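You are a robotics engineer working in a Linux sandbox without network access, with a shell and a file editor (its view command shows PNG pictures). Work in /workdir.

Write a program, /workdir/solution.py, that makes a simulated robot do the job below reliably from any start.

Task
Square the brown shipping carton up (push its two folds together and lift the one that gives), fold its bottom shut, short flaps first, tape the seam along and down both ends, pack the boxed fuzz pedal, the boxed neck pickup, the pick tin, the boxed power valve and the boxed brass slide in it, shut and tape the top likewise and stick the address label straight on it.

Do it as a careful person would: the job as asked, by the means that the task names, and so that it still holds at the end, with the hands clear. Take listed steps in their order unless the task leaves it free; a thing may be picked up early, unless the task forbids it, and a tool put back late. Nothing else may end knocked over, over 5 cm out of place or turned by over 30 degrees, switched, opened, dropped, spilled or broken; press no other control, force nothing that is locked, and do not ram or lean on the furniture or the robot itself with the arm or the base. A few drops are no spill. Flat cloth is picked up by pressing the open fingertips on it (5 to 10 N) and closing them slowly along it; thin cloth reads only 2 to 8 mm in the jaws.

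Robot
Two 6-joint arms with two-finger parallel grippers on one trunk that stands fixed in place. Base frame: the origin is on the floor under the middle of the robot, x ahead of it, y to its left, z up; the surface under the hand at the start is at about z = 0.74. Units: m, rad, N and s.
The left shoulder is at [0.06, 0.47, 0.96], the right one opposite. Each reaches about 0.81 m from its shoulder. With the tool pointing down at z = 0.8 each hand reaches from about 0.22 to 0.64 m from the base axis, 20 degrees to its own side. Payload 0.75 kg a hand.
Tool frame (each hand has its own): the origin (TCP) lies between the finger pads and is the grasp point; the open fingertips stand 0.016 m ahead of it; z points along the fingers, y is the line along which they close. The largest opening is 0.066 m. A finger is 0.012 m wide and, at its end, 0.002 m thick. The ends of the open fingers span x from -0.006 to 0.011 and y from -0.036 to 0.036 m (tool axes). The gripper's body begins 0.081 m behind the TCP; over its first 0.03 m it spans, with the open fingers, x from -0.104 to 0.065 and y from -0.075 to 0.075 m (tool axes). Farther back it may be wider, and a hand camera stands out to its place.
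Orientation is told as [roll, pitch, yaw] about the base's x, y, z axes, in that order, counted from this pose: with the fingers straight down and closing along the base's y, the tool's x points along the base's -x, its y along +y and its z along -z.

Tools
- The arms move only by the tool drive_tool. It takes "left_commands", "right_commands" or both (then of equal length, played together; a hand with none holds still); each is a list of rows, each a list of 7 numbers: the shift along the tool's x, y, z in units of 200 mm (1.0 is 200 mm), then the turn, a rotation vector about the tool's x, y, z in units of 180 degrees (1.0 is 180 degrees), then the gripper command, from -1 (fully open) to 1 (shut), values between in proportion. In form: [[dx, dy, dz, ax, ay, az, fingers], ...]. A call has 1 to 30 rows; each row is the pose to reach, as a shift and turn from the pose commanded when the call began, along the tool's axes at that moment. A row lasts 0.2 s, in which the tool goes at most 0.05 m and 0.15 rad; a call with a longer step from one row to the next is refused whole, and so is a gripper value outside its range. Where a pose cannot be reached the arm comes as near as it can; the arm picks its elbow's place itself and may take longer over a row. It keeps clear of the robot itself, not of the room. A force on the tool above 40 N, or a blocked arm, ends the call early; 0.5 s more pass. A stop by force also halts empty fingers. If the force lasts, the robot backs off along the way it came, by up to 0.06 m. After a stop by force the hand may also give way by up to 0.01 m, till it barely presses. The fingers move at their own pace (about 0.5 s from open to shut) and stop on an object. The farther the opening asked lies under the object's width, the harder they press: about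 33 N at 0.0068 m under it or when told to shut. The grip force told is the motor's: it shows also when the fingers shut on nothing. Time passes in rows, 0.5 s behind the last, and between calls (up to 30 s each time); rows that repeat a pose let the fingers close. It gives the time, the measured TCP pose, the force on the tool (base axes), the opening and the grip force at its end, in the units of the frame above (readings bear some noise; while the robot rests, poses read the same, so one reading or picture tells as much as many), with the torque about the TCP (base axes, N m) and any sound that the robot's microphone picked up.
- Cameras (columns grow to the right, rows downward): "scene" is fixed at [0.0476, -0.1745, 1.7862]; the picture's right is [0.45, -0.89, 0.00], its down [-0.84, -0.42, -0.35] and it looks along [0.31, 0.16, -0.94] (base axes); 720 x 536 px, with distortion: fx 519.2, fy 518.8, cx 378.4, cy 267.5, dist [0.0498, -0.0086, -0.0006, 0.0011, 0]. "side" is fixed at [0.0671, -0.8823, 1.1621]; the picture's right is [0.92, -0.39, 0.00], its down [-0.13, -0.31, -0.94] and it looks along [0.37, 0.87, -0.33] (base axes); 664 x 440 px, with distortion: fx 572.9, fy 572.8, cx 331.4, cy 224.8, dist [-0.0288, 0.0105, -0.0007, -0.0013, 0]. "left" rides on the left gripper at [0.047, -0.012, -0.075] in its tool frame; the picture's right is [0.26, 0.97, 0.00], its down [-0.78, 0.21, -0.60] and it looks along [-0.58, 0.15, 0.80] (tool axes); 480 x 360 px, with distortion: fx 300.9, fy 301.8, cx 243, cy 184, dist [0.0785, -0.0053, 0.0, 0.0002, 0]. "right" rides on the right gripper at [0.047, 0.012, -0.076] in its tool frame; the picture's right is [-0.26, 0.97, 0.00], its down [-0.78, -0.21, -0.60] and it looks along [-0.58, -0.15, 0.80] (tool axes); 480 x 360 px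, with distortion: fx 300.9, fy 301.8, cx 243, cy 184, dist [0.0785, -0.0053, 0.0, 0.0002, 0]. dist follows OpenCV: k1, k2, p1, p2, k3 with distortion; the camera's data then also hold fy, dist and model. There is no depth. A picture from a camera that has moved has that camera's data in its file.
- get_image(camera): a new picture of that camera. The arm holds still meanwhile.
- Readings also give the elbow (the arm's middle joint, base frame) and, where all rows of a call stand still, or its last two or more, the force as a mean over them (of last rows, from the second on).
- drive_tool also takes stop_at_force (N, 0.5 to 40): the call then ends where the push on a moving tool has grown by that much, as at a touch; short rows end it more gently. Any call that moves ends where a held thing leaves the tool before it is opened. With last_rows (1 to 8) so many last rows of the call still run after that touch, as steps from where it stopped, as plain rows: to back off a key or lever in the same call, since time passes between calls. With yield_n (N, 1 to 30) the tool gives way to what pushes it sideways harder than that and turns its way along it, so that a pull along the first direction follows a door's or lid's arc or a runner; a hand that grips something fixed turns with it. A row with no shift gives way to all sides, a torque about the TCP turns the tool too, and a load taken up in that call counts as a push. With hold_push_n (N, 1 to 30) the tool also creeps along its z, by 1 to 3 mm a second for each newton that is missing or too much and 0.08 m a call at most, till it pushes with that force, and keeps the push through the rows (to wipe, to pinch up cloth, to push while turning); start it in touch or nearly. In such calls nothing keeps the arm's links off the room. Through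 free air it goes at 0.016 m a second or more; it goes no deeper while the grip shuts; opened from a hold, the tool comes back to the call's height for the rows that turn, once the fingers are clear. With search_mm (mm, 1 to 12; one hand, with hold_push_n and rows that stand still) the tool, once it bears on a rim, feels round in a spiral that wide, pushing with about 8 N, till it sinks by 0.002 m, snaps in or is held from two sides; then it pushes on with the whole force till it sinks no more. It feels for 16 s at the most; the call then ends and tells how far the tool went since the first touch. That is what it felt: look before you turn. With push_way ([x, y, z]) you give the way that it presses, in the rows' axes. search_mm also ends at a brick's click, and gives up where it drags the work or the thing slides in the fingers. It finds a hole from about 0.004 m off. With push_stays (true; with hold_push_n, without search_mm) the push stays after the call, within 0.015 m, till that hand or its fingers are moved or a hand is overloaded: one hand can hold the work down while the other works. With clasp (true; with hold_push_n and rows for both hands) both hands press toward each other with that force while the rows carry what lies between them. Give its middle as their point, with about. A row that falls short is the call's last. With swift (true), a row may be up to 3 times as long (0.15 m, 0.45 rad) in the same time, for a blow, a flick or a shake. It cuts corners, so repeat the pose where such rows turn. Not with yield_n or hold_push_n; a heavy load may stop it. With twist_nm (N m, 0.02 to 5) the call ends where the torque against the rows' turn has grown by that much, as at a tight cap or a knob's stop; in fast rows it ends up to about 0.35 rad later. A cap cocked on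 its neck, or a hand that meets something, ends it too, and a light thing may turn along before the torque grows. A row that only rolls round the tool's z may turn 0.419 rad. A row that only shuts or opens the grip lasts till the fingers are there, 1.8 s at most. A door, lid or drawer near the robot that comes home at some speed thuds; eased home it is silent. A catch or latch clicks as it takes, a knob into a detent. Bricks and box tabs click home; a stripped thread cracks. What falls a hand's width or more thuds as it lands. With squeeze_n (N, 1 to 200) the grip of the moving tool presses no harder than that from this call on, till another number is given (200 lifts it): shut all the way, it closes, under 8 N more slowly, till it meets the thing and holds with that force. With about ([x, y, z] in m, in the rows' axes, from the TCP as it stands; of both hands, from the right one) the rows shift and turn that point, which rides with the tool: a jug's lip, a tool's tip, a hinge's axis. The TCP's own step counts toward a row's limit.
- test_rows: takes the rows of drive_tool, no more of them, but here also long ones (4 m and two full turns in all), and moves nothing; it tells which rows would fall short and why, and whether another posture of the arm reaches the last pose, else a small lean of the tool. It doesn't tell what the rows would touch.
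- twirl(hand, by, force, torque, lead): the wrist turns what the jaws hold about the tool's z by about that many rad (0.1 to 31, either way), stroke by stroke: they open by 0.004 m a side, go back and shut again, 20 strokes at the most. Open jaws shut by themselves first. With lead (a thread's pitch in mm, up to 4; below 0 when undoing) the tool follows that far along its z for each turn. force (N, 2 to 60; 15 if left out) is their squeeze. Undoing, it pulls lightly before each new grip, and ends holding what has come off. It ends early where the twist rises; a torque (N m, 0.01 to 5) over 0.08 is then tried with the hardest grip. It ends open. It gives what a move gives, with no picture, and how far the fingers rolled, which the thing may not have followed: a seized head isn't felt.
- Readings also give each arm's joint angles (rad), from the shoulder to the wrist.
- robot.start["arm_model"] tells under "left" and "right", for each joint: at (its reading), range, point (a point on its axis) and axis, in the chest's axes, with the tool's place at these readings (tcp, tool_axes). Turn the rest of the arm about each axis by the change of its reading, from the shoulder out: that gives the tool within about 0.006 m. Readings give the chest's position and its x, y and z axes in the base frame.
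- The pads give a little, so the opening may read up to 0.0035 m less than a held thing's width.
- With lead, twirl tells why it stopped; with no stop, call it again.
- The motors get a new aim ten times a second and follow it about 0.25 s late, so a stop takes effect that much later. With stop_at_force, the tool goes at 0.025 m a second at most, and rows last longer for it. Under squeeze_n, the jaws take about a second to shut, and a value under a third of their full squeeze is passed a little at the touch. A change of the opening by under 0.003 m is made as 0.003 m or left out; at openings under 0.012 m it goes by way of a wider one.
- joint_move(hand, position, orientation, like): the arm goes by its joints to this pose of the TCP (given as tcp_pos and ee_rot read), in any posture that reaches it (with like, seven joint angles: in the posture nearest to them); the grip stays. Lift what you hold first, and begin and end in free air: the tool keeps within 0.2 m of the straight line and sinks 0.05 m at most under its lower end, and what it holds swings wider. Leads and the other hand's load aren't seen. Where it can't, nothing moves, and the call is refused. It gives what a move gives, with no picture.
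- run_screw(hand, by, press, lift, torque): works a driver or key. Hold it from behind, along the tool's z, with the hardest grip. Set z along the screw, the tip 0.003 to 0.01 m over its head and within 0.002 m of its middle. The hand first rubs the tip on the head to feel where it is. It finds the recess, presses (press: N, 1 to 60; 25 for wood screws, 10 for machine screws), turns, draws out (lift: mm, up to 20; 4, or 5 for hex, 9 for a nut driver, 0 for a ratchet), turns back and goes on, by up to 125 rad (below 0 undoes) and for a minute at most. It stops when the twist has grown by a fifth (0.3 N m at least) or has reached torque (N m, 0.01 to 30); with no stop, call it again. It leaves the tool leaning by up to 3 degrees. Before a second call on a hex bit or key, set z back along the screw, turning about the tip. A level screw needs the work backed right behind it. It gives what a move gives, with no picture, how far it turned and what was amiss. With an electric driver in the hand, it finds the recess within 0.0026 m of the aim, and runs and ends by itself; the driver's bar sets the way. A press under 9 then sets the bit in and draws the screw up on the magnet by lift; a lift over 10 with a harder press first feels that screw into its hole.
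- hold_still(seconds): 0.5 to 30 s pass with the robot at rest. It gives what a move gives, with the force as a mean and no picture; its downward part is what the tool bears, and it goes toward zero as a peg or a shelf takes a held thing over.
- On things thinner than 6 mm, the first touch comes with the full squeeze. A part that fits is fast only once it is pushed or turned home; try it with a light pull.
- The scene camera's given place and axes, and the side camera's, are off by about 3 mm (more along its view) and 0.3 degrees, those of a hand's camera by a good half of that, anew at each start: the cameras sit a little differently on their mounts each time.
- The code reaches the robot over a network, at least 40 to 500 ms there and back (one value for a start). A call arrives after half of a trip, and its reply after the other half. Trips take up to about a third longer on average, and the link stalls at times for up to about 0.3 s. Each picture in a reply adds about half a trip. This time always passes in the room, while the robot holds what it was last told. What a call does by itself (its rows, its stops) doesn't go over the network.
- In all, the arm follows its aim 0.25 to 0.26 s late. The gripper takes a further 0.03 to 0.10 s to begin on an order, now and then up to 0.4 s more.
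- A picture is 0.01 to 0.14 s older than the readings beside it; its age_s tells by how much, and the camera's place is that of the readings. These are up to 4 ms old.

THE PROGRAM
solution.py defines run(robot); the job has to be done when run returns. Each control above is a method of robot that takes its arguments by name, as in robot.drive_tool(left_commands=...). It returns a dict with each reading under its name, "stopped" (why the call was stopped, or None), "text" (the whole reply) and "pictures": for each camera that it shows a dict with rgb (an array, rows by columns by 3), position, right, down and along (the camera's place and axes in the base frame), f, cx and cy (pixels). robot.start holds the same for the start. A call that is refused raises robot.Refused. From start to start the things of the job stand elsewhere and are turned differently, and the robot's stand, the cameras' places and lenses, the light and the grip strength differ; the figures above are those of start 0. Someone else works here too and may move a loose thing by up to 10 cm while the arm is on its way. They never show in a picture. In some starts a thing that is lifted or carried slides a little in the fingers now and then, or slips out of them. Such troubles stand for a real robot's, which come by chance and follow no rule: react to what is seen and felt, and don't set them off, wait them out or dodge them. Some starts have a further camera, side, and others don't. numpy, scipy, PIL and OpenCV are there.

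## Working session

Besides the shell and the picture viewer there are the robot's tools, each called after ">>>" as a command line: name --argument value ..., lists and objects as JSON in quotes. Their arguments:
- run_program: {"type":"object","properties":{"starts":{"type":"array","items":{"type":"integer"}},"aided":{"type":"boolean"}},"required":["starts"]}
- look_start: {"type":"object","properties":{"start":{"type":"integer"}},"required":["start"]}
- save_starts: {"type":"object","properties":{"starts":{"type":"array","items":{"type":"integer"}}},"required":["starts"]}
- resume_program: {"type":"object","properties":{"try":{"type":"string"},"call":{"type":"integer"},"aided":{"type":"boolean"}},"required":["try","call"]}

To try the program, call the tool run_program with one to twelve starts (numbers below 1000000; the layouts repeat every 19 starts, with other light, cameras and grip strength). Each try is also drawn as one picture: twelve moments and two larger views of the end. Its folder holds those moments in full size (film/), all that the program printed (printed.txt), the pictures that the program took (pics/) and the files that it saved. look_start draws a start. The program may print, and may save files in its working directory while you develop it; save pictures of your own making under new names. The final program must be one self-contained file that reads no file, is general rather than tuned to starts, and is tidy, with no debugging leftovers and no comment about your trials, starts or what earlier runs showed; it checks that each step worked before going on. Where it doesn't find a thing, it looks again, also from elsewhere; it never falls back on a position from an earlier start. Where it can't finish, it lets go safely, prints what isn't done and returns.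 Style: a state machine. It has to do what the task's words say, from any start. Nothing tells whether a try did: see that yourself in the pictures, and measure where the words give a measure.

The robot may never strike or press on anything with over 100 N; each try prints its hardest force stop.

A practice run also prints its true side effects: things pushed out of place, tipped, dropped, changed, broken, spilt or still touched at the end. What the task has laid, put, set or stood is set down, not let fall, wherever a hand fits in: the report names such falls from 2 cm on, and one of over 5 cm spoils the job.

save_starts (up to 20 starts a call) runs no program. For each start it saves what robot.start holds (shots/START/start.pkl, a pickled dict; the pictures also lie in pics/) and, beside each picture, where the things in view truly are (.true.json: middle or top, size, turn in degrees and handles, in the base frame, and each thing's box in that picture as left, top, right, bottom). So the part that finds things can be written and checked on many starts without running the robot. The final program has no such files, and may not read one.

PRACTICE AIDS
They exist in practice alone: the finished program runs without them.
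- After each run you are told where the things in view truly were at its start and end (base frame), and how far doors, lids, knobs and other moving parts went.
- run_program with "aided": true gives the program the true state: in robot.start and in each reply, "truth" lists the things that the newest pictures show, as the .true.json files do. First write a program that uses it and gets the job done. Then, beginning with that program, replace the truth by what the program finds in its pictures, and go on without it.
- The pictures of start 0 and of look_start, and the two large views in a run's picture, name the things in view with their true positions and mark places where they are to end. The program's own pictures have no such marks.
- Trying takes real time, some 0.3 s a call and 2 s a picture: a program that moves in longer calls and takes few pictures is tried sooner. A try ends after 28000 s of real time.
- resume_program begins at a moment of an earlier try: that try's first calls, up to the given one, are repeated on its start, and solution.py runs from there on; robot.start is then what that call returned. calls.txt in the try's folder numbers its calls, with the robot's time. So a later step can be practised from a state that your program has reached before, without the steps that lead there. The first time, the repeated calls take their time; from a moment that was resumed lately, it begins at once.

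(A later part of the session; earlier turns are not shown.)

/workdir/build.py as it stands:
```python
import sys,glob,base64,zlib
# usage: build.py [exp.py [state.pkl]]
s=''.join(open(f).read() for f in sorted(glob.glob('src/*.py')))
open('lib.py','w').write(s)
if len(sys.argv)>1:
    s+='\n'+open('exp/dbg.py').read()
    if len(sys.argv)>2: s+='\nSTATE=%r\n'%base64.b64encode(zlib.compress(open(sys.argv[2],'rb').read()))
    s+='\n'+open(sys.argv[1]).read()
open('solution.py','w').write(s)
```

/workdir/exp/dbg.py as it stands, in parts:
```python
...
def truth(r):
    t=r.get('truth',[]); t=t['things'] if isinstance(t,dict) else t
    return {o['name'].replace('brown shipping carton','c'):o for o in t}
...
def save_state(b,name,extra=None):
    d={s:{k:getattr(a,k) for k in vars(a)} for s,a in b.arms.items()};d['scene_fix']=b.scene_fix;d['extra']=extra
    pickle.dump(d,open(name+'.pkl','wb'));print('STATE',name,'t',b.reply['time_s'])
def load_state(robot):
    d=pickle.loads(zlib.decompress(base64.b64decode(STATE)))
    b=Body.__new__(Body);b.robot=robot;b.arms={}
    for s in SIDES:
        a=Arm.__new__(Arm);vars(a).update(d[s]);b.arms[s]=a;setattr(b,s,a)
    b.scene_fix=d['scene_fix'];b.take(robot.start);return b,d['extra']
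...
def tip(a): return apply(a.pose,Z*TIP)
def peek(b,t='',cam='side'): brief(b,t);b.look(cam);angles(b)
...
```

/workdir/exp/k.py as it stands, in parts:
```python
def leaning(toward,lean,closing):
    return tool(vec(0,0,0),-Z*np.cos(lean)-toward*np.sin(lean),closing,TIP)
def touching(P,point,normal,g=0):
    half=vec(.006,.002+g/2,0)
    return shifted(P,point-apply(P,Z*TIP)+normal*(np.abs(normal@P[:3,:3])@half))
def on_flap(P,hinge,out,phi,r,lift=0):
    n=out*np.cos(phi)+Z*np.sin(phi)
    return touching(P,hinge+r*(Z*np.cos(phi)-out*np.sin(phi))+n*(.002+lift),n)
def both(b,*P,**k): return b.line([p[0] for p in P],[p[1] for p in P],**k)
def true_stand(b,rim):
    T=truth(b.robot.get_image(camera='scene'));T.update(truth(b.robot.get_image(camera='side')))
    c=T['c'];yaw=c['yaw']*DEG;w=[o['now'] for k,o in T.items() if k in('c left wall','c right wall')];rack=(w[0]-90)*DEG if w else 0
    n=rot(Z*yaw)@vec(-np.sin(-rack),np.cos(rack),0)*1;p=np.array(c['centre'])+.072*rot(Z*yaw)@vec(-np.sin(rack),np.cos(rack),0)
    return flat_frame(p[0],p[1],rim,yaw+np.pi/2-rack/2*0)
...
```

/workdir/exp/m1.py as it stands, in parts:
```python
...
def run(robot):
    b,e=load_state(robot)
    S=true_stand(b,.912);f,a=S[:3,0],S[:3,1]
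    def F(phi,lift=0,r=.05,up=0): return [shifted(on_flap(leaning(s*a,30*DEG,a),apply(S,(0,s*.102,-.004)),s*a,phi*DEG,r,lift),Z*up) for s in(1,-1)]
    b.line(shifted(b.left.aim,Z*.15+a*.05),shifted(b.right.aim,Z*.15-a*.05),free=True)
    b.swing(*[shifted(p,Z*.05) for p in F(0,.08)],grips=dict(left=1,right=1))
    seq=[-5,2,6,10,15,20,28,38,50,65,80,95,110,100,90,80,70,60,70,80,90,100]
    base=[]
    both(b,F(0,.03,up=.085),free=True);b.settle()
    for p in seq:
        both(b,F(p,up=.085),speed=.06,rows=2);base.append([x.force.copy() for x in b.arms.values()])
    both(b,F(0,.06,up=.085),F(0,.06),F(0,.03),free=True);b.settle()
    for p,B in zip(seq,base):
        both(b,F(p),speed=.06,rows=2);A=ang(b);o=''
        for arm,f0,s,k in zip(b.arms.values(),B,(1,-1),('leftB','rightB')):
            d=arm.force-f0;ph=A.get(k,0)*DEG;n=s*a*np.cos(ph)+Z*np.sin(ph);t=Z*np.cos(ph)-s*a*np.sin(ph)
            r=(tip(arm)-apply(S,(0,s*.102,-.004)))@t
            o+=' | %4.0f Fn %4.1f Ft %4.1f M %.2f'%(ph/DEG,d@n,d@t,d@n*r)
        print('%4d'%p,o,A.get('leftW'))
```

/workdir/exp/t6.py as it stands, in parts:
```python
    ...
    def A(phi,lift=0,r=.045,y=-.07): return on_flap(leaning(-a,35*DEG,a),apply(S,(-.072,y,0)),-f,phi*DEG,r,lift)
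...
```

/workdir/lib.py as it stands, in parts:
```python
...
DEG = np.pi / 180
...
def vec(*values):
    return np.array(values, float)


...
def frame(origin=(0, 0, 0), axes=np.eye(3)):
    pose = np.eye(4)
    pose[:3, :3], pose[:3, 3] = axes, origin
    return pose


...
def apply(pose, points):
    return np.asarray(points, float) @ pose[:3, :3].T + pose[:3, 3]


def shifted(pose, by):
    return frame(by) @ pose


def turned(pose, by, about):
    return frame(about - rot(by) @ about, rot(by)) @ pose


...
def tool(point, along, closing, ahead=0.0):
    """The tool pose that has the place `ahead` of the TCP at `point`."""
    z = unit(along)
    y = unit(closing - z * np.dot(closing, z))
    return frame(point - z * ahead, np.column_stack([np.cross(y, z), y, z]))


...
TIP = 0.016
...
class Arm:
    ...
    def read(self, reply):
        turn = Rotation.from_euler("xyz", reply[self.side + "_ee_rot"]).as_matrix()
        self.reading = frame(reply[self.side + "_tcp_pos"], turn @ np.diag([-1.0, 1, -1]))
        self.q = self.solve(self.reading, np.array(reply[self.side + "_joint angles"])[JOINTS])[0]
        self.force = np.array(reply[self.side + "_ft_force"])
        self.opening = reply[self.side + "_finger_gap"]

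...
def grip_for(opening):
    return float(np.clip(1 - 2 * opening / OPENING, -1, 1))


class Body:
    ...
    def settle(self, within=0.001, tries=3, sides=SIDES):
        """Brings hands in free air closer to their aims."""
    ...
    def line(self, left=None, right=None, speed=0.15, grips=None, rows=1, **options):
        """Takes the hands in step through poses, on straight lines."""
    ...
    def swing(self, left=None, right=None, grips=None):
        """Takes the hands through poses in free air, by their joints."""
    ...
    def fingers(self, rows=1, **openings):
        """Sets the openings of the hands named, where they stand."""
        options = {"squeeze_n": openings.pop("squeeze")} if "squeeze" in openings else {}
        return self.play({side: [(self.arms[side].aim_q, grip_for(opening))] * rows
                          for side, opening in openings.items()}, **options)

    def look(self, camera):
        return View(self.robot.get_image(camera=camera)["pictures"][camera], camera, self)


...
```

>>> resume_program --try "035_start11" --call 62 --aided true

```text
start 11: the program ran to its end; ended at 99 s after 33 calls; force stops 0; side effects: mo carton front bottom is still touched; picture: runs/047_start11/film.png
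truly, at the start (base frame, m): brown shipping carton middle [0.384, 0.023, 0.742], turned -85.0 degrees; boxed fuzz pedal middle [0.515, 0.307, 0.768], turned -88.0 degrees; brown shipping carton inside top [0.339, 0.019, 0.813], turned -85.0 degrees; boxed neck pickup middle [0.432, 0.312, 0.759], turned -93.0 degrees; pick tin middle [0.35, 0.322, 0.754], turned -85.0 degrees; boxed power valve middle [0.495, 0.209, 0.762], turned 1.0 degrees; boxed brass slide middle [0.365, 0.22, 0.759], turned -4.0 degrees; address label middle [0.362, -0.45, 0.815], turned -90.0 degrees; brown shipping carton back bottom flap middle [0.309, -0.124, 0.751], turned to 0.0 degrees (shut 90.0, open 0.0); order tray middle [0.43, 0.272, 0.746], turned -90.0 degrees; brown shipping carton right bottom flap middle [0.316, -0.153, 0.744], turned to -0.0 degrees (shut 90.0, open 0.0); brown shipping carton front bottom flap middle [0.298, 0.016, 0.742], turned to 0.0 degrees (shut 90.0, open 0.0); brown shipping carton back wall middle [0.395, -0.117, 0.751], turned to 178.0 degrees (shut 90.0, open 0.0); brown shipping carton left bottom flap middle [0.299, 0.046, 0.748], turned to 0.0 degrees (shut 90.0, open 0.0); brown shipping carton left wall middle [0.381, 0.053, 0.748], turned to 2.0 degrees (shut 90.0, open 0.0); brown shipping carton left top flap middle [0.463, 0.06, 0.748], turned to 0.0 degrees (shut 90.0, open 0.0)
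truly, at the end (base frame, m): brown shipping carton middle [0.351, -0.065, 0.861], turned -84.0 degrees; boxed fuzz pedal middle [0.515, 0.307, 0.768], turned -88.0 degrees; brown shipping carton inside top [0.422, -0.058, 0.906], turned -84.0 degrees; boxed neck pickup middle [0.432, 0.312, 0.759], turned -93.0 degrees; pick tin middle [0.35, 0.322, 0.754], turned -85.0 degrees; boxed power valve middle [0.495, 0.209, 0.762], turned 1.0 degrees; boxed brass slide middle [0.365, 0.22, 0.759], turned -4.0 degrees; address label middle [0.362, -0.45, 0.815], turned -90.0 degrees; brown shipping carton front bottom flap middle [0.359, -0.065, 0.947], turned to 13.4 degrees (shut 90.0, open 0.0); brown shipping carton right bottom flap middle [0.431, -0.127, 0.92], turned to 71.3 degrees (shut 90.0, open 0.0); brown shipping carton left bottom flap middle [0.415, 0.006, 0.912], turned to 83.5 degrees (shut 90.0, open 0.0); brown shipping carton left wall middle [0.412, 0.042, 0.862], turned to 88.4 degrees (shut 90.0, open 0.0); brown shipping carton right wall middle [0.434, -0.161, 0.862], turned to 88.4 degrees (shut 90.0, open 0.0); brown shipping carton back bottom flap middle [0.495, -0.054, 0.948], turned to -1.3 degrees (shut 90.0, open 0.0); brown shipping carton back wall middle [0.494, -0.054, 0.862], turned to 91.6 degrees (shut 90.0, open 0.0); brown shipping carton left top flap middle [0.412, 0.042, 0.779], turned to 0.0 degrees (shut 90.0, open 0.0)
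truly, parts that move: brown shipping carton back bottom flap turns from 90 (shut) to 0 (open) degrees: 0 at the start, -1.3 to 0 on the way, -1.3 at the end; brown shipping carton right bottom flap turns from 90 (shut) to 0 (open) degrees: -0 at the start, -0 to 113.5 on the way, 71.3 at the end; brown shipping carton front bottom flap turns from 90 (shut) to 0 (open) degrees: 0 at the start, -0.9 to 42.5 on the way, 13.4 at the end; brown shipping carton back wall turns from 90 (shut) to 0 (open) degrees: 178 at the start, 91.6 to 178 on the way, 91.6 at the end; brown shipping carton left bottom flap turns from 90 (shut) to 0 (open) degrees: 0 at the start, 0 to 114.1 on the way, 83.5 at the end; brown shipping carton left wall turns from 90 (shut) to 0 (open) degrees: 2 at the start, 2 to 88.5 on the way, 88.4 at the end; brown shipping carton left top flap turns from 90 (shut) to 0 (open) degrees: 0 at the start, 0 to 0 on the way, 0 at the end; brown shipping carton right wall turns from 90 (shut) to 0 (open) degrees: 86.8 at the start, 86.8 to 88.5 on the way, 88.4 at the end
120 t 75.9   | l tip [ 0.381 -0.006  0.892] F [ 1.3 -2.9  4.7] | r tip [ 0.387 -0.132  0.893] F [1.1 2.9 4.7]
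     backB=-1 backW=93 frontB=-1 leftB=114 leftW=87 rightB=114 rightW=87 | ([0.307, -0.07, 0.861], -86.0, 90)
[ 0.381 -0.068  0.912] 3.999999999999993
astride t 84.9   | l tip [ 0.306 -0.005  0.961] F [ 3.9 -4.6 -0.1] | r tip [ 0.314 -0.14   0.961] F [ 0.1  1.3 -2.6]
     backB=-1 backW=93 frontB=-1 leftB=57 leftW=87 rightB=57 rightW=87 | ([0.309, -0.069, 0.861], -86.0, 90)
STATE t8a t 84.9
down t 86.6   | l tip [ 0.304 -0.008  0.909] F [ 3.4 -1.5  5.6] | r tip [ 0.315 -0.14   0.912] F [-0.1  1.8  4.9]
     backB=-1 frontB=-1 leftB=91 leftW=87 rightB=87 rightW=87 | ([0.309, -0.069, 0.861], -86.0, 90)
32 t 88.7   | l tip [ 0.302 -0.007  0.908] F [-4.3  2.6  2.7] | r tip [ 0.313 -0.138  0.91 ] F [-2.7 -0.4  2.2]
     backB=-1 frontB=20 leftB=98 leftW=88 rightB=95 rightW=88 | ([0.31, -0.069, 0.861], -85.0, 90)
60 t 91.0   | l tip [ 0.307 -0.007  0.919] F [-1.9  1.4 17.3] | r tip [ 0.317 -0.139  0.92 ] F [-3.7 -2.4 17.4]
     backB=-1 frontB=42 leftB=106 leftW=88 rightB=103 rightW=88 | ([0.31, -0.069, 0.864], -85.0, 91)
back t 92.7   | l tip [ 0.337 -0.006  0.933] F [-5.9  4.3  2.7] | r tip [ 0.349 -0.137  0.934] F [-5.  -2.7  0.5]
     backB=-1 frontB=33 leftB=88 leftW=88 rightB=86 rightW=88 | ([0.336, -0.068, 0.878], -85.0, 98)
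O60 t 94.8   | l tip [ 0.36  -0.001  0.924] F [ 4.6 -4.4 -1.2] | r tip [ 0.372 -0.137  0.928] F [ 5.7  2.1 -1.6]
     backB=-1 frontB=17 leftB=84 leftW=88 rightB=75 rightW=88 | ([0.378, -0.064, 0.861], -85.0, 90)
O90 t 96.8   | l tip [ 0.374 -0.001  0.912] F [ 3.2 -3.3  0.8] | r tip [ 0.384 -0.135  0.914] F [3.7 1.  2.7]
     frontB=17 frontT=-1 leftB=86 leftW=88 rightB=82 rightW=88 | ([0.385, -0.063, 0.861], -84.0, 90)
STATE t8b t 96.8
off t 98.9   | l tip [ 0.34  -0.004  0.965] F [ 3.  -1.7 -1.5] | r tip [ 0.352 -0.138  0.967] F [ 4.9  2.1 -1.4]
     backB=-1 backW=92 frontB=13 leftB=84 leftW=88 rightB=71 rightW=88 | ([0.351, -0.065, 0.861], -84.0, 90)
 t 98.9   | l tip [ 0.34  -0.004  0.965] F [ 3.  -1.7 -1.5] | r tip [ 0.352 -0.138  0.967] F [ 4.9  2.1 -1.4]
     backB=-1 backW=92 frontB=13 leftB=84 leftW=88 rightB=71 rightW=88 | ([0.351, -0.065, 0.861], -84.0, 90)
```

```bash
cd /workdir && cp runs/047_start11/t8a.pkl . && grep -n "84.9\|85.0" runs/047_start11/calls.txt; cat exp/k.py - > exp/t9.py <<'E'
def run(robot):
    b,S=load_state(robot);f,a=S[:3,0],S[:3,1]
    LEAN=37*DEG;YT=.069;XI=-.02
    def I(psi,g,z): return [turned(touching(leaning(s*a,LEAN,-s*f),apply(S,(XI,s*YT,z)),Z)@frame((0,s*g/2,0)),a*psi*DEG,apply(S,(XI,0,z+.002))) for s in(1,-1)]
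    def O(phi,psi,g,r=.04,lift=0):
        return [on_flap(turned(leaning(s*a,LEAN,-s*f),a*psi*DEG,0*a),apply(S,(-.072,s*YT,0)),-f,phi*DEG,r,lift)@frame((0,-s*g/2,0)) for s in(1,-1)]
    G=lambda *g:dict(left=[grip_for(v) for v in g],right=[grip_for(v) for v in g])
    both(b,I(0,.065,.04),speed=.05,grips=G(.065),free=True);b.settle();peek(b,'astride')
    down=dict(left=-Z*4,right=-Z*4)
    both(b,I(0,.065,-.006),speed=.06,pushes=down);peek(b,'down')
    both(b,*[I(p,.065,-.006) for p in(11,22,33,43)],speed=.1,pushes=down);peek(b,'43')
    both(b,I(43,.045,-.006),rows=6,grips=G(.045),pushes=down);peek(b,'g45')
    both(b,I(43,.024,-.004),rows=6,grips=G(.024),pushes=down);peek(b,'g24')
    both(b,O(72,25,.035),O(76,10,.05),speed=.1,grips=G(.035,.05),pushes=down);peek(b,'O76')
    both(b,O(92,0,.055),speed=.06,grips=G(.055),pushes=down);peek(b,'O90');save_state(b,'t9',S)
    both(b,O(70,0,.055,lift=.002),O(40,0,.055,.05,lift=.02),speed=.06,free=True);peek(b,'off')
E
python3 build.py exp/t9.py t8a.pkl && python3 dry.py
```

```text
79:79 84.9 s drive_tool
80:80 85.0 s get_image
dry ok: 16 s, 11 calls
```

>>> resume_program --try "047_start11" --call 80 --aided true

```text
start 11: the program ran to its end; ended at 100 s after 17 calls; force stops 0; side effects: mo carton front bottom is still touched; picture: runs/048_start11/film.png
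truly, at the start (base frame, m): brown shipping carton middle [0.384, 0.023, 0.742], turned -85.0 degrees; boxed fuzz pedal middle [0.515, 0.307, 0.768], turned -88.0 degrees; brown shipping carton inside top [0.339, 0.019, 0.813], turned -85.0 degrees; boxed neck pickup middle [0.432, 0.312, 0.759], turned -93.0 degrees; pick tin middle [0.35, 0.322, 0.754], turned -85.0 degrees; boxed power valve middle [0.495, 0.209, 0.762], turned 1.0 degrees; boxed brass slide middle [0.365, 0.22, 0.759], turned -4.0 degrees; address label middle [0.362, -0.45, 0.815], turned -90.0 degrees; brown shipping carton back bottom flap middle [0.309, -0.124, 0.751], turned to 0.0 degrees (shut 90.0, open 0.0); order tray middle [0.43, 0.272, 0.746], turned -90.0 degrees; brown shipping carton right bottom flap middle [0.316, -0.153, 0.744], turned to -0.0 degrees (shut 90.0, open 0.0); brown shipping carton front bottom flap middle [0.298, 0.016, 0.742], turned to 0.0 degrees (shut 90.0, open 0.0); brown shipping carton back wall middle [0.395, -0.117, 0.751], turned to 178.0 degrees (shut 90.0, open 0.0); brown shipping carton left bottom flap middle [0.299, 0.046, 0.748], turned to 0.0 degrees (shut 90.0, open 0.0); brown shipping carton left wall middle [0.381, 0.053, 0.748], turned to 2.0 degrees (shut 90.0, open 0.0); brown shipping carton left top flap middle [0.463, 0.06, 0.748], turned to 0.0 degrees (shut 90.0, open 0.0)
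truly, at the end (base frame, m): brown shipping carton middle [0.357, -0.069, 0.861], turned -83.0 degrees; boxed fuzz pedal middle [0.515, 0.307, 0.768], turned -88.0 degrees; brown shipping carton inside top [0.429, -0.06, 0.906], turned -83.0 degrees; boxed neck pickup middle [0.432, 0.312, 0.759], turned -93.0 degrees; pick tin middle [0.35, 0.322, 0.754], turned -85.0 degrees; boxed power valve middle [0.495, 0.209, 0.762], turned 1.0 degrees; boxed brass slide middle [0.365, 0.22, 0.759], turned -4.0 degrees; address label middle [0.362, -0.45, 0.815], turned -90.0 degrees; brown shipping carton front bottom flap middle [0.366, -0.068, 0.947], turned to 13.8 degrees (shut 90.0, open 0.0); brown shipping carton right bottom flap middle [0.438, -0.132, 0.922], turned to 67.9 degrees (shut 90.0, open 0.0); brown shipping carton left bottom flap middle [0.42, 0.002, 0.91], turned to 87.4 degrees (shut 90.0, open 0.0); brown shipping carton left wall middle [0.417, 0.038, 0.861], turned to 87.4 degrees (shut 90.0, open 0.0); brown shipping carton right wall middle [0.441, -0.165, 0.861], turned to 87.4 degrees (shut 90.0, open 0.0); brown shipping carton back bottom flap middle [0.501, -0.058, 0.948], turned to -1.4 degrees (shut 90.0, open 0.0); brown shipping carton back wall middle [0.501, -0.058, 0.861], turned to 92.6 degrees (shut 90.0, open 0.0); brown shipping carton left top flap middle [0.417, 0.038, 0.779], turned to 0.0 degrees (shut 90.0, open 0.0)
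truly, parts that move: brown shipping carton back bottom flap turns from 90 (shut) to 0 (open) degrees: 0 at the start, -1.4 to 0 on the way, -1.4 at the end; brown shipping carton right bottom flap turns from 90 (shut) to 0 (open) degrees: -0 at the start, -0 to 113.5 on the way, 67.9 at the end; brown shipping carton front bottom flap turns from 90 (shut) to 0 (open) degrees: 0 at the start, -0.8 to 40.7 on the way, 13.8 at the end; brown shipping carton back wall turns from 90 (shut) to 0 (open) degrees: 178 at the start, 92.5 to 178 on the way, 92.6 at the end; brown shipping carton left bottom flap turns from 90 (shut) to 0 (open) degrees: 0 at the start, 0 to 114.1 on the way, 87.4 at the end; brown shipping carton left wall turns from 90 (shut) to 0 (open) degrees: 2 at the start, 2 to 87.5 on the way, 87.4 at the end; brown shipping carton left top flap turns from 90 (shut) to 0 (open) degrees: 0 at the start, 0 to 0 on the way, 0 at the end; brown shipping carton right wall turns from 90 (shut) to 0 (open) degrees: 86.8 at the start, 86.8 to 87.5 on the way, 87.4 at the end
astride t 87.0   | l tip [ 0.324 -0.003  0.955] F [ 4.5 -6.  -0.3] | r tip [ 0.334 -0.141  0.956] F [-4.3 -2.8  0. ]
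     backB=-1 backW=93 frontB=-1 leftB=57 leftW=87 rightB=57 rightW=87 | ([0.309, -0.069, 0.861], -86.0, 90)
down t 88.5   | l tip [ 0.325 -0.003  0.91 ] F [ 0.7 -1.8  4.6] | r tip [ 0.336 -0.139  0.909] F [0.6 2.  4.6]
     backB=-1 backW=93 frontB=-1 leftB=88 leftW=87 rightB=91 rightW=87 | ([0.31, -0.069, 0.861], -86.0, 90)
43 t 90.9   | l tip [ 0.331 -0.004  0.93 ] F [-3.3  2.7  3.6] | r tip [ 0.342 -0.139  0.929] F [-5.7 -2.1  2.8]
     backB=-1 backW=93 frontB=14 leftB=94 leftW=87 rightB=97 rightW=87 | ([0.318, -0.072, 0.861], -84.0, 90)
g45 t 93.3   | l tip [ 0.335 -0.004  0.923] F [-6.1  4.9  4.2] | r tip [ 0.349 -0.137  0.926] F [-5.3 -1.9  6.9]
     backB=-1 backW=93 frontB=26 leftB=93 leftW=87 rightB=90 rightW=87 | ([0.322, -0.071, 0.861], -84.0, 90)
g24 t 95.2   | l tip [ 0.342 -0.004  0.919] F [-6.   4.6  5.3] | r tip [ 0.357 -0.136  0.922] F [-6.3 -2.7  8.5]
     backB=-1 backW=92 frontB=41 leftB=88 leftW=88 rightB=83 rightW=88 | ([0.326, -0.071, 0.861], -84.0, 90)
O76 t 97.1   | l tip [0.364 0.001 0.915] F [ 4.3 -3.6 -1.1] | r tip [ 0.376 -0.137  0.919] F [3.1 3.7 2.1]
     backB=-1 backW=93 frontB=17 leftB=88 leftW=87 rightB=82 rightW=87 | ([0.356, -0.068, 0.861], -84.0, 90)
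O90 t 98.4   | l tip [0.37  0.001 0.911] F [ 4.1 -3.7 -0.3] | r tip [ 0.381 -0.137  0.913] F [3.8 0.8 2.4]
     backB=-1 frontB=17 leftB=88 leftW=87 rightB=84 rightW=87 | ([0.364, -0.069, 0.861], -83.0, 90)
STATE t9 t 98.4
off t 100.1   | l tip [ 0.342 -0.001  0.965] F [ 1.5 -3.  -2.2] | r tip [ 0.356 -0.139  0.965] F [ 4.4  2.2 -1.5]
     backB=-1 backW=93 frontB=14 leftB=87 leftW=87 rightB=68 rightW=87 | ([0.357, -0.069, 0.861], -83.0, 90)
```

```bash
cd /workdir && sed -i 's/LEAN=37\*DEG;YT=.069/LEAN=20*DEG;YT=.079/; s/down=dict(left=-Z\*4,right=-Z\*4)/down=dict(left=-Z*7,right=-Z*7)/; s/both(b,I(0,.065,.04),speed/both(b,I(0,.065,.035),speed/' exp/t9.py && python3 build.py exp/t9.py t8a.pkl && python3 dry.py
```

```text
dry ok: 17 s, 11 calls
```

>>> resume_program --try "047_start11" --call 80 --aided true

```text
start 11: the program ran to its end; ended at 103 s after 19 calls; force stops 0; side effects: mo carton front bottom is still touched; picture: runs/049_start11/film.png
truly, at the start (base frame, m): brown shipping carton middle [0.384, 0.023, 0.742], turned -85.0 degrees; boxed fuzz pedal middle [0.515, 0.307, 0.768], turned -88.0 degrees; brown shipping carton inside top [0.339, 0.019, 0.813], turned -85.0 degrees; boxed neck pickup middle [0.432, 0.312, 0.759], turned -93.0 degrees; pick tin middle [0.35, 0.322, 0.754], turned -85.0 degrees; boxed power valve middle [0.495, 0.209, 0.762], turned 1.0 degrees; boxed brass slide middle [0.365, 0.22, 0.759], turned -4.0 degrees; address label middle [0.362, -0.45, 0.815], turned -90.0 degrees; brown shipping carton back bottom flap middle [0.309, -0.124, 0.751], turned to 0.0 degrees (shut 90.0, open 0.0); order tray middle [0.43, 0.272, 0.746], turned -90.0 degrees; brown shipping carton right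 bottom flap middle [0.316, -0.153, 0.744], turned to -0.0 degrees (shut 90.0, open 0.0); brown shipping carton front bottom flap middle [0.298, 0.016, 0.742], turned to 0.0 degrees (shut 90.0, open 0.0); brown shipping carton back wall middle [0.395, -0.117, 0.751], turned to 178.0 degrees (shut 90.0, open 0.0); brown shipping carton left bottom flap middle [0.299, 0.046, 0.748], turned to 0.0 degrees (shut 90.0, open 0.0); brown shipping carton left wall middle [0.381, 0.053, 0.748], turned to 2.0 degrees (shut 90.0, open 0.0); brown shipping carton left top flap middle [0.463, 0.06, 0.748], turned to 0.0 degrees (shut 90.0, open 0.0)
truly, at the end (base frame, m): brown shipping carton middle [0.36, -0.066, 0.861], turned -85.0 degrees; boxed fuzz pedal middle [0.515, 0.307, 0.768], turned -88.0 degrees; brown shipping carton inside top [0.432, -0.06, 0.906], turned -85.0 degrees; boxed neck pickup middle [0.432, 0.312, 0.759], turned -93.0 degrees; pick tin middle [0.35, 0.322, 0.754], turned -85.0 degrees; boxed power valve middle [0.495, 0.209, 0.762], turned 1.0 degrees; boxed brass slide middle [0.365, 0.22, 0.759], turned -4.0 degrees; address label middle [0.362, -0.45, 0.815], turned -90.0 degrees; brown shipping carton front bottom flap middle [0.368, -0.065, 0.947], turned to 11.9 degrees (shut 90.0, open 0.0); brown shipping carton right bottom flap middle [0.439, -0.133, 0.924], turned to 64.0 degrees (shut 90.0, open 0.0); brown shipping carton left bottom flap middle [0.425, 0.003, 0.91], turned to 87.5 degrees (shut 90.0, open 0.0); brown shipping carton left wall middle [0.424, 0.038, 0.861], turned to 87.2 degrees (shut 90.0, open 0.0); brown shipping carton back bottom flap middle [0.505, -0.061, 0.948], turned to -1.4 degrees (shut 90.0, open 0.0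); brown shipping carton back wall middle [0.504, -0.061, 0.861], turned to 92.8 degrees (shut 90.0, open 0.0); brown shipping carton right top flap middle [0.44, -0.165, 0.779], turned to -0.0 degrees (shut 90.0, open 0.0); brown shipping carton left top flap middle [0.424, 0.038, 0.779], turned to 0.0 degrees (shut 90.0, open 0.0)
truly, parts that move: brown shipping carton back bottom flap turns from 90 (shut) to 0 (open) degrees: 0 at the start, -5 to 0 on the way, -1.4 at the end; brown shipping carton right bottom flap turns from 90 (shut) to 0 (open) degrees: -0 at the start, -0 to 104.9 on the way, 64 at the end; brown shipping carton front bottom flap turns from 90 (shut) to 0 (open) degrees: 0 at the start, -0.9 to 35.6 on the way, 11.9 at the end; brown shipping carton back wall turns from 90 (shut) to 0 (open) degrees: 178 at the start, 92.7 to 178 on the way, 92.8 at the end; brown shipping carton left bottom flap turns from 90 (shut) to 0 (open) degrees: 0 at the start, 0 to 106.5 on the way, 87.5 at the end; brown shipping carton left wall turns from 90 (shut) to 0 (open) degrees: 2 at the start, 2 to 87.3 on the way, 87.2 at the end; brown shipping carton left top flap turns from 90 (shut) to 0 (open) degrees: 0 at the start, 0 to 0 on the way, 0 at the end; brown shipping carton right wall turns from 90 (shut) to 0 (open) degrees: 86.9 at the start, 86.9 to 87.3 on the way, 87.2 at the end
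astride t 89.4   | l tip [0.323 0.007 0.948] F [ 2.7 -4.4 -1. ] | r tip [ 0.335 -0.15   0.949] F [-2.2 -2.2 -1.9]
     backB=-1 backW=93 frontB=-1 leftB=57 leftW=87 rightB=57 rightW=87 | ([0.309, -0.069, 0.861], -86.0, 90)
down t 90.9   | l tip [0.323 0.007 0.906] F [ 0.2 -3.9  7.6] | r tip [ 0.333 -0.147  0.907] F [1.6 2.7 6.5]
     backB=-1 frontB=-1 leftB=99 leftW=87 rightB=97 rightW=87 | ([0.309, -0.069, 0.861], -86.0, 90)
43 t 93.3   | l tip [0.329 0.006 0.925] F [-5.5  2.4  4. ] | r tip [ 0.339 -0.145  0.926] F [-6.9 -0.6  4.4]
     backB=-4 backW=93 frontB=13 leftB=106 leftW=87 rightB=105 rightW=87 | ([0.319, -0.068, 0.861], -86.0, 90)
g45 t 95.4   | l tip [0.337 0.007 0.923] F [-5.1  2.8  9.2] | r tip [ 0.347 -0.145  0.924] F [-3.3 -0.3  8.8]
     backB=-4 backW=93 frontB=24 leftB=93 leftW=87 rightB=92 rightW=87 | ([0.326, -0.068, 0.861], -85.0, 90)
g24 t 97.5   | l tip [0.344 0.007 0.917] F [-5.9  4.1  7.4] | r tip [ 0.354 -0.145  0.917] F [-7.6 -2.6  7.6]
     backB=-5 backW=93 frontB=36 leftB=88 leftW=87 rightB=91 rightW=87 | ([0.332, -0.068, 0.861], -85.0, 91)
O76 t 99.5   | l tip [0.361 0.009 0.914] F [ 4.5 -6.8  2.9] | r tip [ 0.373 -0.145  0.916] F [3.9 3.6 2.5]
     backB=-1 frontB=15 leftB=88 leftW=87 rightB=84 rightW=87 | ([0.367, -0.065, 0.861], -85.0, 90)
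O90 t 101.3   | l tip [0.366 0.01  0.909] F [ 3.3 -4.5  3.8] | r tip [ 0.378 -0.145  0.911] F [2.3 2.7 3.9]
     backB=-1 frontB=15 leftB=88 leftW=87 rightB=85 rightW=87 | ([0.376, -0.065, 0.861], -85.0, 90)
STATE t9 t 101.3
off t 103.0   | l tip [0.344 0.01  0.965] F [ 0.2  0.3 -2.6] | r tip [ 0.355 -0.149  0.966] F [ 3.7  3.  -0.6]
     backB=-1 backW=93 frontB=12 leftB=88 leftW=87 rightB=64 rightW=87 | ([0.36, -0.066, 0.861], -85.0, 90)
```

```bash
cd /workdir && cat exp/k.py - > exp/m2.py <<'E'
def ang(b):
    b.look('side');T=truth(b.seen);b.look('scene');T.update(truth(b.seen))
    return {k[2:].replace(' flap','').replace(' bottom','B').replace(' wall','W'):o['now'] for k,o in T.items() if 'now' in o},T.get('c',{})
def run(robot):
    b,e=load_state(robot)
    S=true_stand(b,.912);f,a=S[:3,0],S[:3,1]
    def F(phi,lift=0,r=.058,up=0): return [shifted(on_flap(turned(leaning(s*a,20*DEG,-s*f),-s*a*18*DEG,0*a),apply(S,(-s*.072,0,0)),-s*f,phi*DEG,r,lift),Z*up) for s in(1,-1)]
    b.line(shifted(b.left.aim,Z*.15+a*.05),shifted(b.right.aim,Z*.15-a*.05),free=True)
    b.swing(*[shifted(p,s*a*.1) for p,s in zip(F(0,.03,up=.07),(1,-1))],grips=dict(left=1,right=1))
    seq=[-5,2,6,10,15,20,28,38,48,58,48,38]
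    base=[]
    both(b,F(0,.02,up=.05),free=True);b.settle()
    for p in seq:
        both(b,F(p,up=.05+.0004*p),speed=.06,rows=2);base.append([x.force.copy() for x in b.arms.values()])
    both(b,F(0,.03,up=.05),F(0,.03),F(0,.02),free=True);b.settle()
    for p,B in zip(seq,base):
        both(b,F(p),speed=.06,rows=2);A,c=ang(b);o=''
        for arm,f0,s,k in zip(b.arms.values(),B,(-1,1),('frontB','backB')):
            d=arm.force-f0;ph=A.get(k,0)*DEG;n=s*f*np.cos(ph)+Z*np.sin(ph);t=Z*np.cos(ph)-s*f*np.sin(ph)
            r=(tip(arm)-apply(S,(s*.072,0,0)))@t
            o+=' | %4.0f Fn %4.1f Ft %4.1f M %.2f'%(ph/DEG,d@n,d@t,d@n*r)
        print('%4d'%p,o,A.get('leftW'),A.get('leftB'),A.get('rightB'),c.get('centre'),c.get('yaw'))
E
python3 build.py exp/m2.py t1.pkl && python3 dry.py
```

```text
  File "/workdir/dry.py", line 36, in <module>
    with contextlib.redirect_stdout(io.StringIO()): ns['run'](f)
                                                    ~~~~~~~~~^^^
  File "solution.py", line 608, in run
    b.swing(*[shifted(p,s*a*.1) for p,s in zip(F(0,.03,up=.07),(1,-1))],grips=dict(left=1,right=1))
    ~~~~~~~^^^^^^^^^^^^^^^^^^^^^^^^^^^^^^^^^^^^^^^^^^^^^^^^^^^^^^^^^^^^^^^^^^^^^^^^^^^^^^^^^^^^^^^^
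  File "solution.py", line 330, in swing
    raise Trouble(f"the {side} hand cannot reach its goal")
Trouble: the right hand cannot reach its goal

{'left': array([ 22.,  21., 103., -95., -74., 100.]), 'right': array([   1.,   21.,  102., -105.,  -94.,  101.])}
```

```bash
cd /workdir && sed -i 's/up=.07/up=.03/; s/up=.05+.0004\*p/up=.025+.0005*p/; s/up=.05/up=.025/g; s/-s\*a\*18\*DEG/-s*a*(18 if s>0 else 13)*DEG/; s/leaning(s\*a,20\*DEG,-s\*f)/leaning(s*a,(20 if s>0 else 32)*DEG,-s*f)/' exp/m2.py && python3 build.py exp/m2.py t1.pkl && python3 dry.py
```

```text
  File "solution.py", line 611, in run
    both(b,F(0,.02,up=.025),free=True);b.settle()
    ~~~~^^^^^^^^^^^^^^^^^^^^^^^^^^^^^^
  File "solution.py", line 582, in both
    def both(b,*P,**k): return b.line([p[0] for p in P],[p[1] for p in P],**k)
                               ~~~~~~^^^^^^^^^^^^^^^^^^^^^^^^^^^^^^^^^^^^^^^^^
  File "solution.py", line 315, in line
    raise Trouble(f"the {side} hand cannot reach along its way")
Trouble: the right hand cannot reach along its way

{'left': array([ 70.,   9.,  91., -15.,  56., 161.]), 'right': array([ 23.,  38.,  51.,  35.,  92., 115.])}call 2 left near singular: q4 1 jump 7 [ 70.   9.  91. -15.  56. 161.]
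call 2 right near singular: q4 1 jump 22 [ 23.  38.  51.  35.  92. 115.]
```

```bash
cd /workdir && python3 - <<'E'
s=open('exp/m2.py').read()
i=s.index('    def F(phi');j=s.index('    seq=')
s=s[:i]+'''    b.line(shifted(b.left.aim,Z*.15+a*.05),shifted(b.right.aim,Z*.15-a*.05),free=True)
    P=tool(apply(S,(-.072,0,.04)),-Z,f,TIP);c=S[:3,3]
    b.swing(tool(vec(.38,.2,1.02),-Z,Y),shifted(P,Z*.06-a*.0),grips=dict(left=1,right=grip_for(.03)));b.settle()
    b.line(right=P,speed=.08,free=True);b.fingers(right=0,rows=4)
    Q=[turned(P,Z*t*DEG,c) for t in range(0,87,17)];b.line(right=Q,holding=True);b.fingers(right=.03,rows=3);b.line(right=shifted(Q[-1],Z*.06),free=True);peek(b,'yawed')
    S=true_stand(b,.912);f,a=S[:3,1]*-1,S[:3,0];print(S[:3,3],a)
    def F(phi,lift=0,r=.055,up=0): return [shifted(on_flap(leaning(s*a,30*DEG,a),apply(S,(s*.072,0,0)),s*a,phi*DEG,r,lift),Z*up) for s in(1,-1)]
    b.swing(*F(0,.04,up=.05),grips=dict(left=1,right=1));save_state(b,'m2',S)
'''+s[j:]
s=s.replace("(-1,1),('frontB','backB')","(1,-1),('backB','frontB')").replace("n=s*f*np.cos(ph)+Z*np.sin(ph);t=Z*np.cos(ph)-s*f*np.sin(ph)","n=s*a*np.cos(ph)+Z*np.sin(ph);t=Z*np.cos(ph)-s*a*np.sin(ph)").replace('.025','.03')
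open('exp/m2.py','w').write(s)
E
python3 build.py exp/m2.py t1.pkl && sed -i 's/\*\*eval(os.environ.get(.C.,.dict(centre=\[.312,-.07,.861\],yaw=-86).))/**eval(os.environ.get("C","dict(centre=[.312,-.07,.861],yaw=-86)"),{"calls":s.calls})/' dry.py && C='dict(centre=[.312,-.07,.861],yaw=-86) if calls<5 else dict(centre=[.384,-.14,.861],yaw=0)' python3 dry.py
```

```text
dry ok: 55 s, 43 callscall 2 left near singular: q4 3 jump 7 [41. 12. 82. -3. 86. 36.]
call 2 right near singular: q4 0 jump 13 [ 58.  24.  63.   1.  93. 145.]
```

>>> resume_program --try "035_start11" --call 62 --aided true

```text
start 11: the program ran to its end; ended at 114 s after 70 calls; force stops 0; side effects: mo carton back bottom is still touched; mo carton front bottom is still touched; picture: runs/050_start11/film.png
truly, at the start (base frame, m): brown shipping carton middle [0.384, 0.023, 0.742], turned -85.0 degrees; boxed fuzz pedal middle [0.515, 0.307, 0.768], turned -88.0 degrees; brown shipping carton inside top [0.339, 0.019, 0.813], turned -85.0 degrees; boxed neck pickup middle [0.432, 0.312, 0.759], turned -93.0 degrees; pick tin middle [0.35, 0.322, 0.754], turned -85.0 degrees; boxed power valve middle [0.495, 0.209, 0.762], turned 1.0 degrees; boxed brass slide middle [0.365, 0.22, 0.759], turned -4.0 degrees; address label middle [0.362, -0.45, 0.815], turned -90.0 degrees; brown shipping carton back bottom flap middle [0.309, -0.124, 0.751], turned to 0.0 degrees (shut 90.0, open 0.0); order tray middle [0.43, 0.272, 0.746], turned -90.0 degrees; brown shipping carton right bottom flap middle [0.316, -0.153, 0.744], turned to -0.0 degrees (shut 90.0, open 0.0); brown shipping carton front bottom flap middle [0.298, 0.016, 0.742], turned to 0.0 degrees (shut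 90.0, open 0.0); brown shipping carton back wall middle [0.395, -0.117, 0.751], turned to 178.0 degrees (shut 90.0, open 0.0); brown shipping carton left bottom flap middle [0.299, 0.046, 0.748], turned to 0.0 degrees (shut 90.0, open 0.0); brown shipping carton left wall middle [0.381, 0.053, 0.748], turned to 2.0 degrees (shut 90.0, open 0.0); brown shipping carton left top flap middle [0.463, 0.06, 0.748], turned to 0.0 degrees (shut 90.0, open 0.0)
truly, at the end (base frame, m): brown shipping carton middle [0.348, -0.109, 0.862], turned -2.0 degrees; boxed fuzz pedal middle [0.515, 0.307, 0.768], turned -88.0 degrees; brown shipping carton inside top [0.35, -0.039, 0.91], turned -2.0 degrees; boxed neck pickup middle [0.432, 0.312, 0.759], turned -93.0 degrees; pick tin middle [0.35, 0.322, 0.754], turned -85.0 degrees; boxed power valve middle [0.495, 0.209, 0.762], turned 1.0 degrees; boxed brass slide middle [0.365, 0.22, 0.759], turned -4.0 degrees; address label middle [0.362, -0.45, 0.815], turned -90.0 degrees; brown shipping carton front bottom flap middle [0.348, -0.108, 0.948], turned to 6.4 degrees (shut 90.0, open 0.0); brown shipping carton back bottom flap middle [0.463, -0.033, 0.951], turned to 6.7 degrees (shut 90.0, open 0.0); brown shipping carton left bottom flap middle [0.304, -0.064, 0.947], turned to -3.0 degrees (shut 90.0, open 0.0); brown shipping carton right bottom flap middle [0.508, -0.077, 0.945], turned to -3.3 degrees (shut 90.0, open 0.0); brown shipping carton back wall middle [0.462, -0.025, 0.865], turned to 143.4 degrees (shut 90.0, open 0.0); brown shipping carton left wall middle [0.304, -0.062, 0.864], turned to 36.6 degrees (shut 90.0, open 0.0); brown shipping carton right wall middle [0.506, -0.072, 0.863], turned to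 36.6 degrees (shut 90.0, open 0.0); brown shipping carton front top flap middle [0.347, -0.106, 0.776], turned to -0.8 degrees (shut 90.0, open 0.0)
truly, parts that move: brown shipping carton back bottom flap turns from 90 (shut) to 0 (open) degrees: 0 at the start, 0 to 22.3 on the way, 6.7 at the end; brown shipping carton right bottom flap turns from 90 (shut) to 0 (open) degrees: -0 at the start, -8.8 to -0 on the way, -3.3 at the end; brown shipping carton front bottom flap turns from 90 (shut) to 0 (open) degrees: 0 at the start, -0.1 to 21.2 on the way, 6.4 at the end; brown shipping carton back wall turns from 90 (shut) to 0 (open) degrees: 178 at the start, 93.2 to 178 on the way, 143.4 at the end; brown shipping carton left bottom flap turns from 90 (shut) to 0 (open) degrees: 0 at the start, -8.2 to 0 on the way, -3 at the end; brown shipping carton left wall turns from 90 (shut) to 0 (open) degrees: 2 at the start, 2 to 86.8 on the way, 36.6 at the end; brown shipping carton left top flap turns from 90 (shut) to 0 (open) degrees: 0 at the start, 0 to 0 on the way, 0 at the end; brown shipping carton right wall turns from 90 (shut) to 0 (open) degrees: 86.8 at the start, 23.8 to 86.8 on the way, 36.6 at the end
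yawed t 79.2   | l tip [0.38  0.199 1.005] F [-2.1  2.2 -0.5] | r tip [ 0.381 -0.143  1.011] F [-0.8  0.2 -3. ]
     backW=103 frontT=1 leftW=77 rightW=77 | ([0.378, -0.142, 0.861], -2.0, 90)
[ 0.396 -0.072  0.912] [0.035 0.999 0.   ]
STATE m2 t 81.1
  -5  |    0 Fn  2.0 Ft  1.3 M 0.10 |   -0 Fn  0.1 Ft  1.3 M 0.00 77.2 -0.0 -0.0 [0.378, -0.142, 0.861] -2.0
   2  |    0 Fn -0.2 Ft  1.2 M -0.01 |   -0 Fn  0.0 Ft  1.6 M 0.00 77.1 -0.0 -0.0 [0.378, -0.142, 0.862] -2.0
   6  |    0 Fn  0.7 Ft  0.6 M 0.04 |    0 Fn  1.1 Ft  0.1 M 0.06 77.0 -0.0 -0.0 [0.378, -0.14, 0.861] -2.0
  10  |    3 Fn  1.0 Ft  0.5 M 0.05 |    3 Fn  1.7 Ft  1.9 M 0.09 76.4 -0.0 -0.0 [0.38, -0.14, 0.861] -2.0
  15  |    5 Fn  2.9 Ft  0.7 M 0.15 |    6 Fn  2.9 Ft  1.8 M 0.16 75.4 -0.0 -0.0 [0.38, -0.139, 0.861] -1.0
  20  |    8 Fn  4.0 Ft  1.1 M 0.21 |    9 Fn  3.0 Ft  0.6 M 0.16 74.2 -0.0 -0.0 [0.38, -0.139, 0.861] -1.0
  28  |   13 Fn  4.2 Ft  1.9 M 0.22 |   14 Fn  6.3 Ft  0.7 M 0.33 72.7 -1.4 -1.1 [0.381, -0.138, 0.861] 0.0
  38  |   18 Fn  6.3 Ft  1.1 M 0.31 |   17 Fn  9.0 Ft  2.5 M 0.44 67.9 -3.8 -4.0 [0.381, -0.136, 0.861] 1.0
  48  |   22 Fn  7.7 Ft  2.4 M 0.37 |   21 Fn  9.2 Ft  2.0 M 0.42 59.3 -8.2 -8.8 [0.378, -0.131, 0.861] 4.0
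  58  |    8 Fn -0.3 Ft  2.3 M -0.01 |    8 Fn  1.5 Ft  0.6 M 0.05 23.8 -5.5 -5.9 [0.351, -0.105, 0.861] 6.0
  48  |    7 Fn  1.4 Ft -1.4 M 0.06 |    6 Fn  0.0 Ft -1.9 M 0.00 29.0 -3.8 -4.1 [0.346, -0.103, 0.862] -2.0
  38  |    7 Fn  2.8 Ft -2.1 M 0.13 |    6 Fn -0.2 Ft  0.1 M -0.01 36.6 -3.0 -3.3 [0.348, -0.109, 0.862] -2.0
```

```bash
cd /workdir && cat exp/k.py - > exp/t10.py <<'E'
def run(robot):
    b,e=load_state(robot)
    S=true_stand(b,.912);f,a=S[:3,0],S[:3,1]
    def F(phi,lift=0,r=.055): return [on_flap(leaning(s*a,30*DEG,a),apply(S,(.008,s*.102,-.004)),s*a,phi*DEG,r,lift) for s in(1,-1)]
    b.line(shifted(b.left.aim,Z*.15+a*.05),shifted(b.right.aim,Z*.15-a*.05),free=True)
    b.swing(*[shifted(p,Z*.05) for p in F(0,.08)],grips=dict(left=1,right=1))
    both(b,F(0,.03),free=True);b.settle()
    both(b,*[F(p,0,.055-.015*p/120) for p in range(0,121,15)],speed=.08,pushes=dict(left=-Z*3,right=-Z*3))
    b.line([F(90,.002,.045)[0],F(55,.02,.05)[0]],F(105,0,.042)[1],speed=.12,pushes=dict(right=-Z*3));peek(b,'held')
    S=true_stand(b,.912);f,a=S[:3,0],S[:3,1]
    def I(psi,z,back=0):
        P=touching(leaning(a,35*DEG,-f),apply(S,(-.072,.068,z)),Z);return turned(P,a*psi*DEG,apply(S,(-.072,0,-.002)))@frame((0,0,-back))
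    def K(phi,lift=0,y=-.05): return touching(leaning(-a,30*DEG,f),apply(S,(-.072+.068*np.sin(phi*DEG)-.002,y,.058*np.cos(phi*DEG)+.002+lift)),Z)
    g=grip_for
    b.line(left=[shifted(F(55,.02,.05)[0],a*.06),shifted(I(0,.05),a*.07),I(0,.045)],grips=dict(left=g(.03)),free=True);b.settle(sides=['left'])
    down=dict(left=-Z*4)
    b.line(left=I(0,-.007),speed=.06,pushes=down);peek(b,'down')
    b.line(left=[I(12,-.007),I(25,-.007)],speed=.08,grips=dict(left=[g(.02),g(.014)]),pushes=down);peek(b,'25')
    b.line(left=I(27,-.006),rows=5,grips=dict(left=1),pushes=down,squeeze_n=20);peek(b,'pinch')
    b.line(left=[I(40,-.006),I(52,-.006)],speed=.08,pushes=down);peek(b,'52');save_state(b,'t10a',S)
    b.line(right=[F(90,.01,.042)[1],shifted(F(90,.07,.042)[1],-a*.03),K(48,.05,-.1),K(48,.035)],grips=dict(right=g(.028)),free=True);b.settle(sides=['right'])
    b.line(right=K(48,.003),speed=.05);peek(b,'over')
    b.line(right=K(50),rows=4,grips=dict(right=g(.014)),pushes=dict(right=-Z*4));peek(b,'fork')
    b.line(left=I(50,-.006)@frame((0,.006,0)),rows=4,grips=dict(left=g(.02)));peek(b,'open')
    b.line(left=I(50,-.006,.09)@frame((0,.003,0)),speed=.06);peek(b,'out')
    b.line(right=[K(p) for p in(60,70,80,92)],speed=.06,pushes=dict(right=-Z*8));peek(b,'A90');save_state(b,'t10b',S)
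    b.line(right=[K(75),K(60),K(45),K(45,.04)],speed=.08,free=True);peek(b,'off');save_state(b,'t10c',S)
E
python3 build.py exp/t10.py t1.pkl && python3 dry.py
```

```text
dry ok: 47 s, 26 callscall 2 left near singular: q4 1 jump 16 [39.  7. 92. 22. 62. 29.]
call 2 right near singular: q4 1 jump 14 [18.  3. 98. 31. 73.  7.]
```

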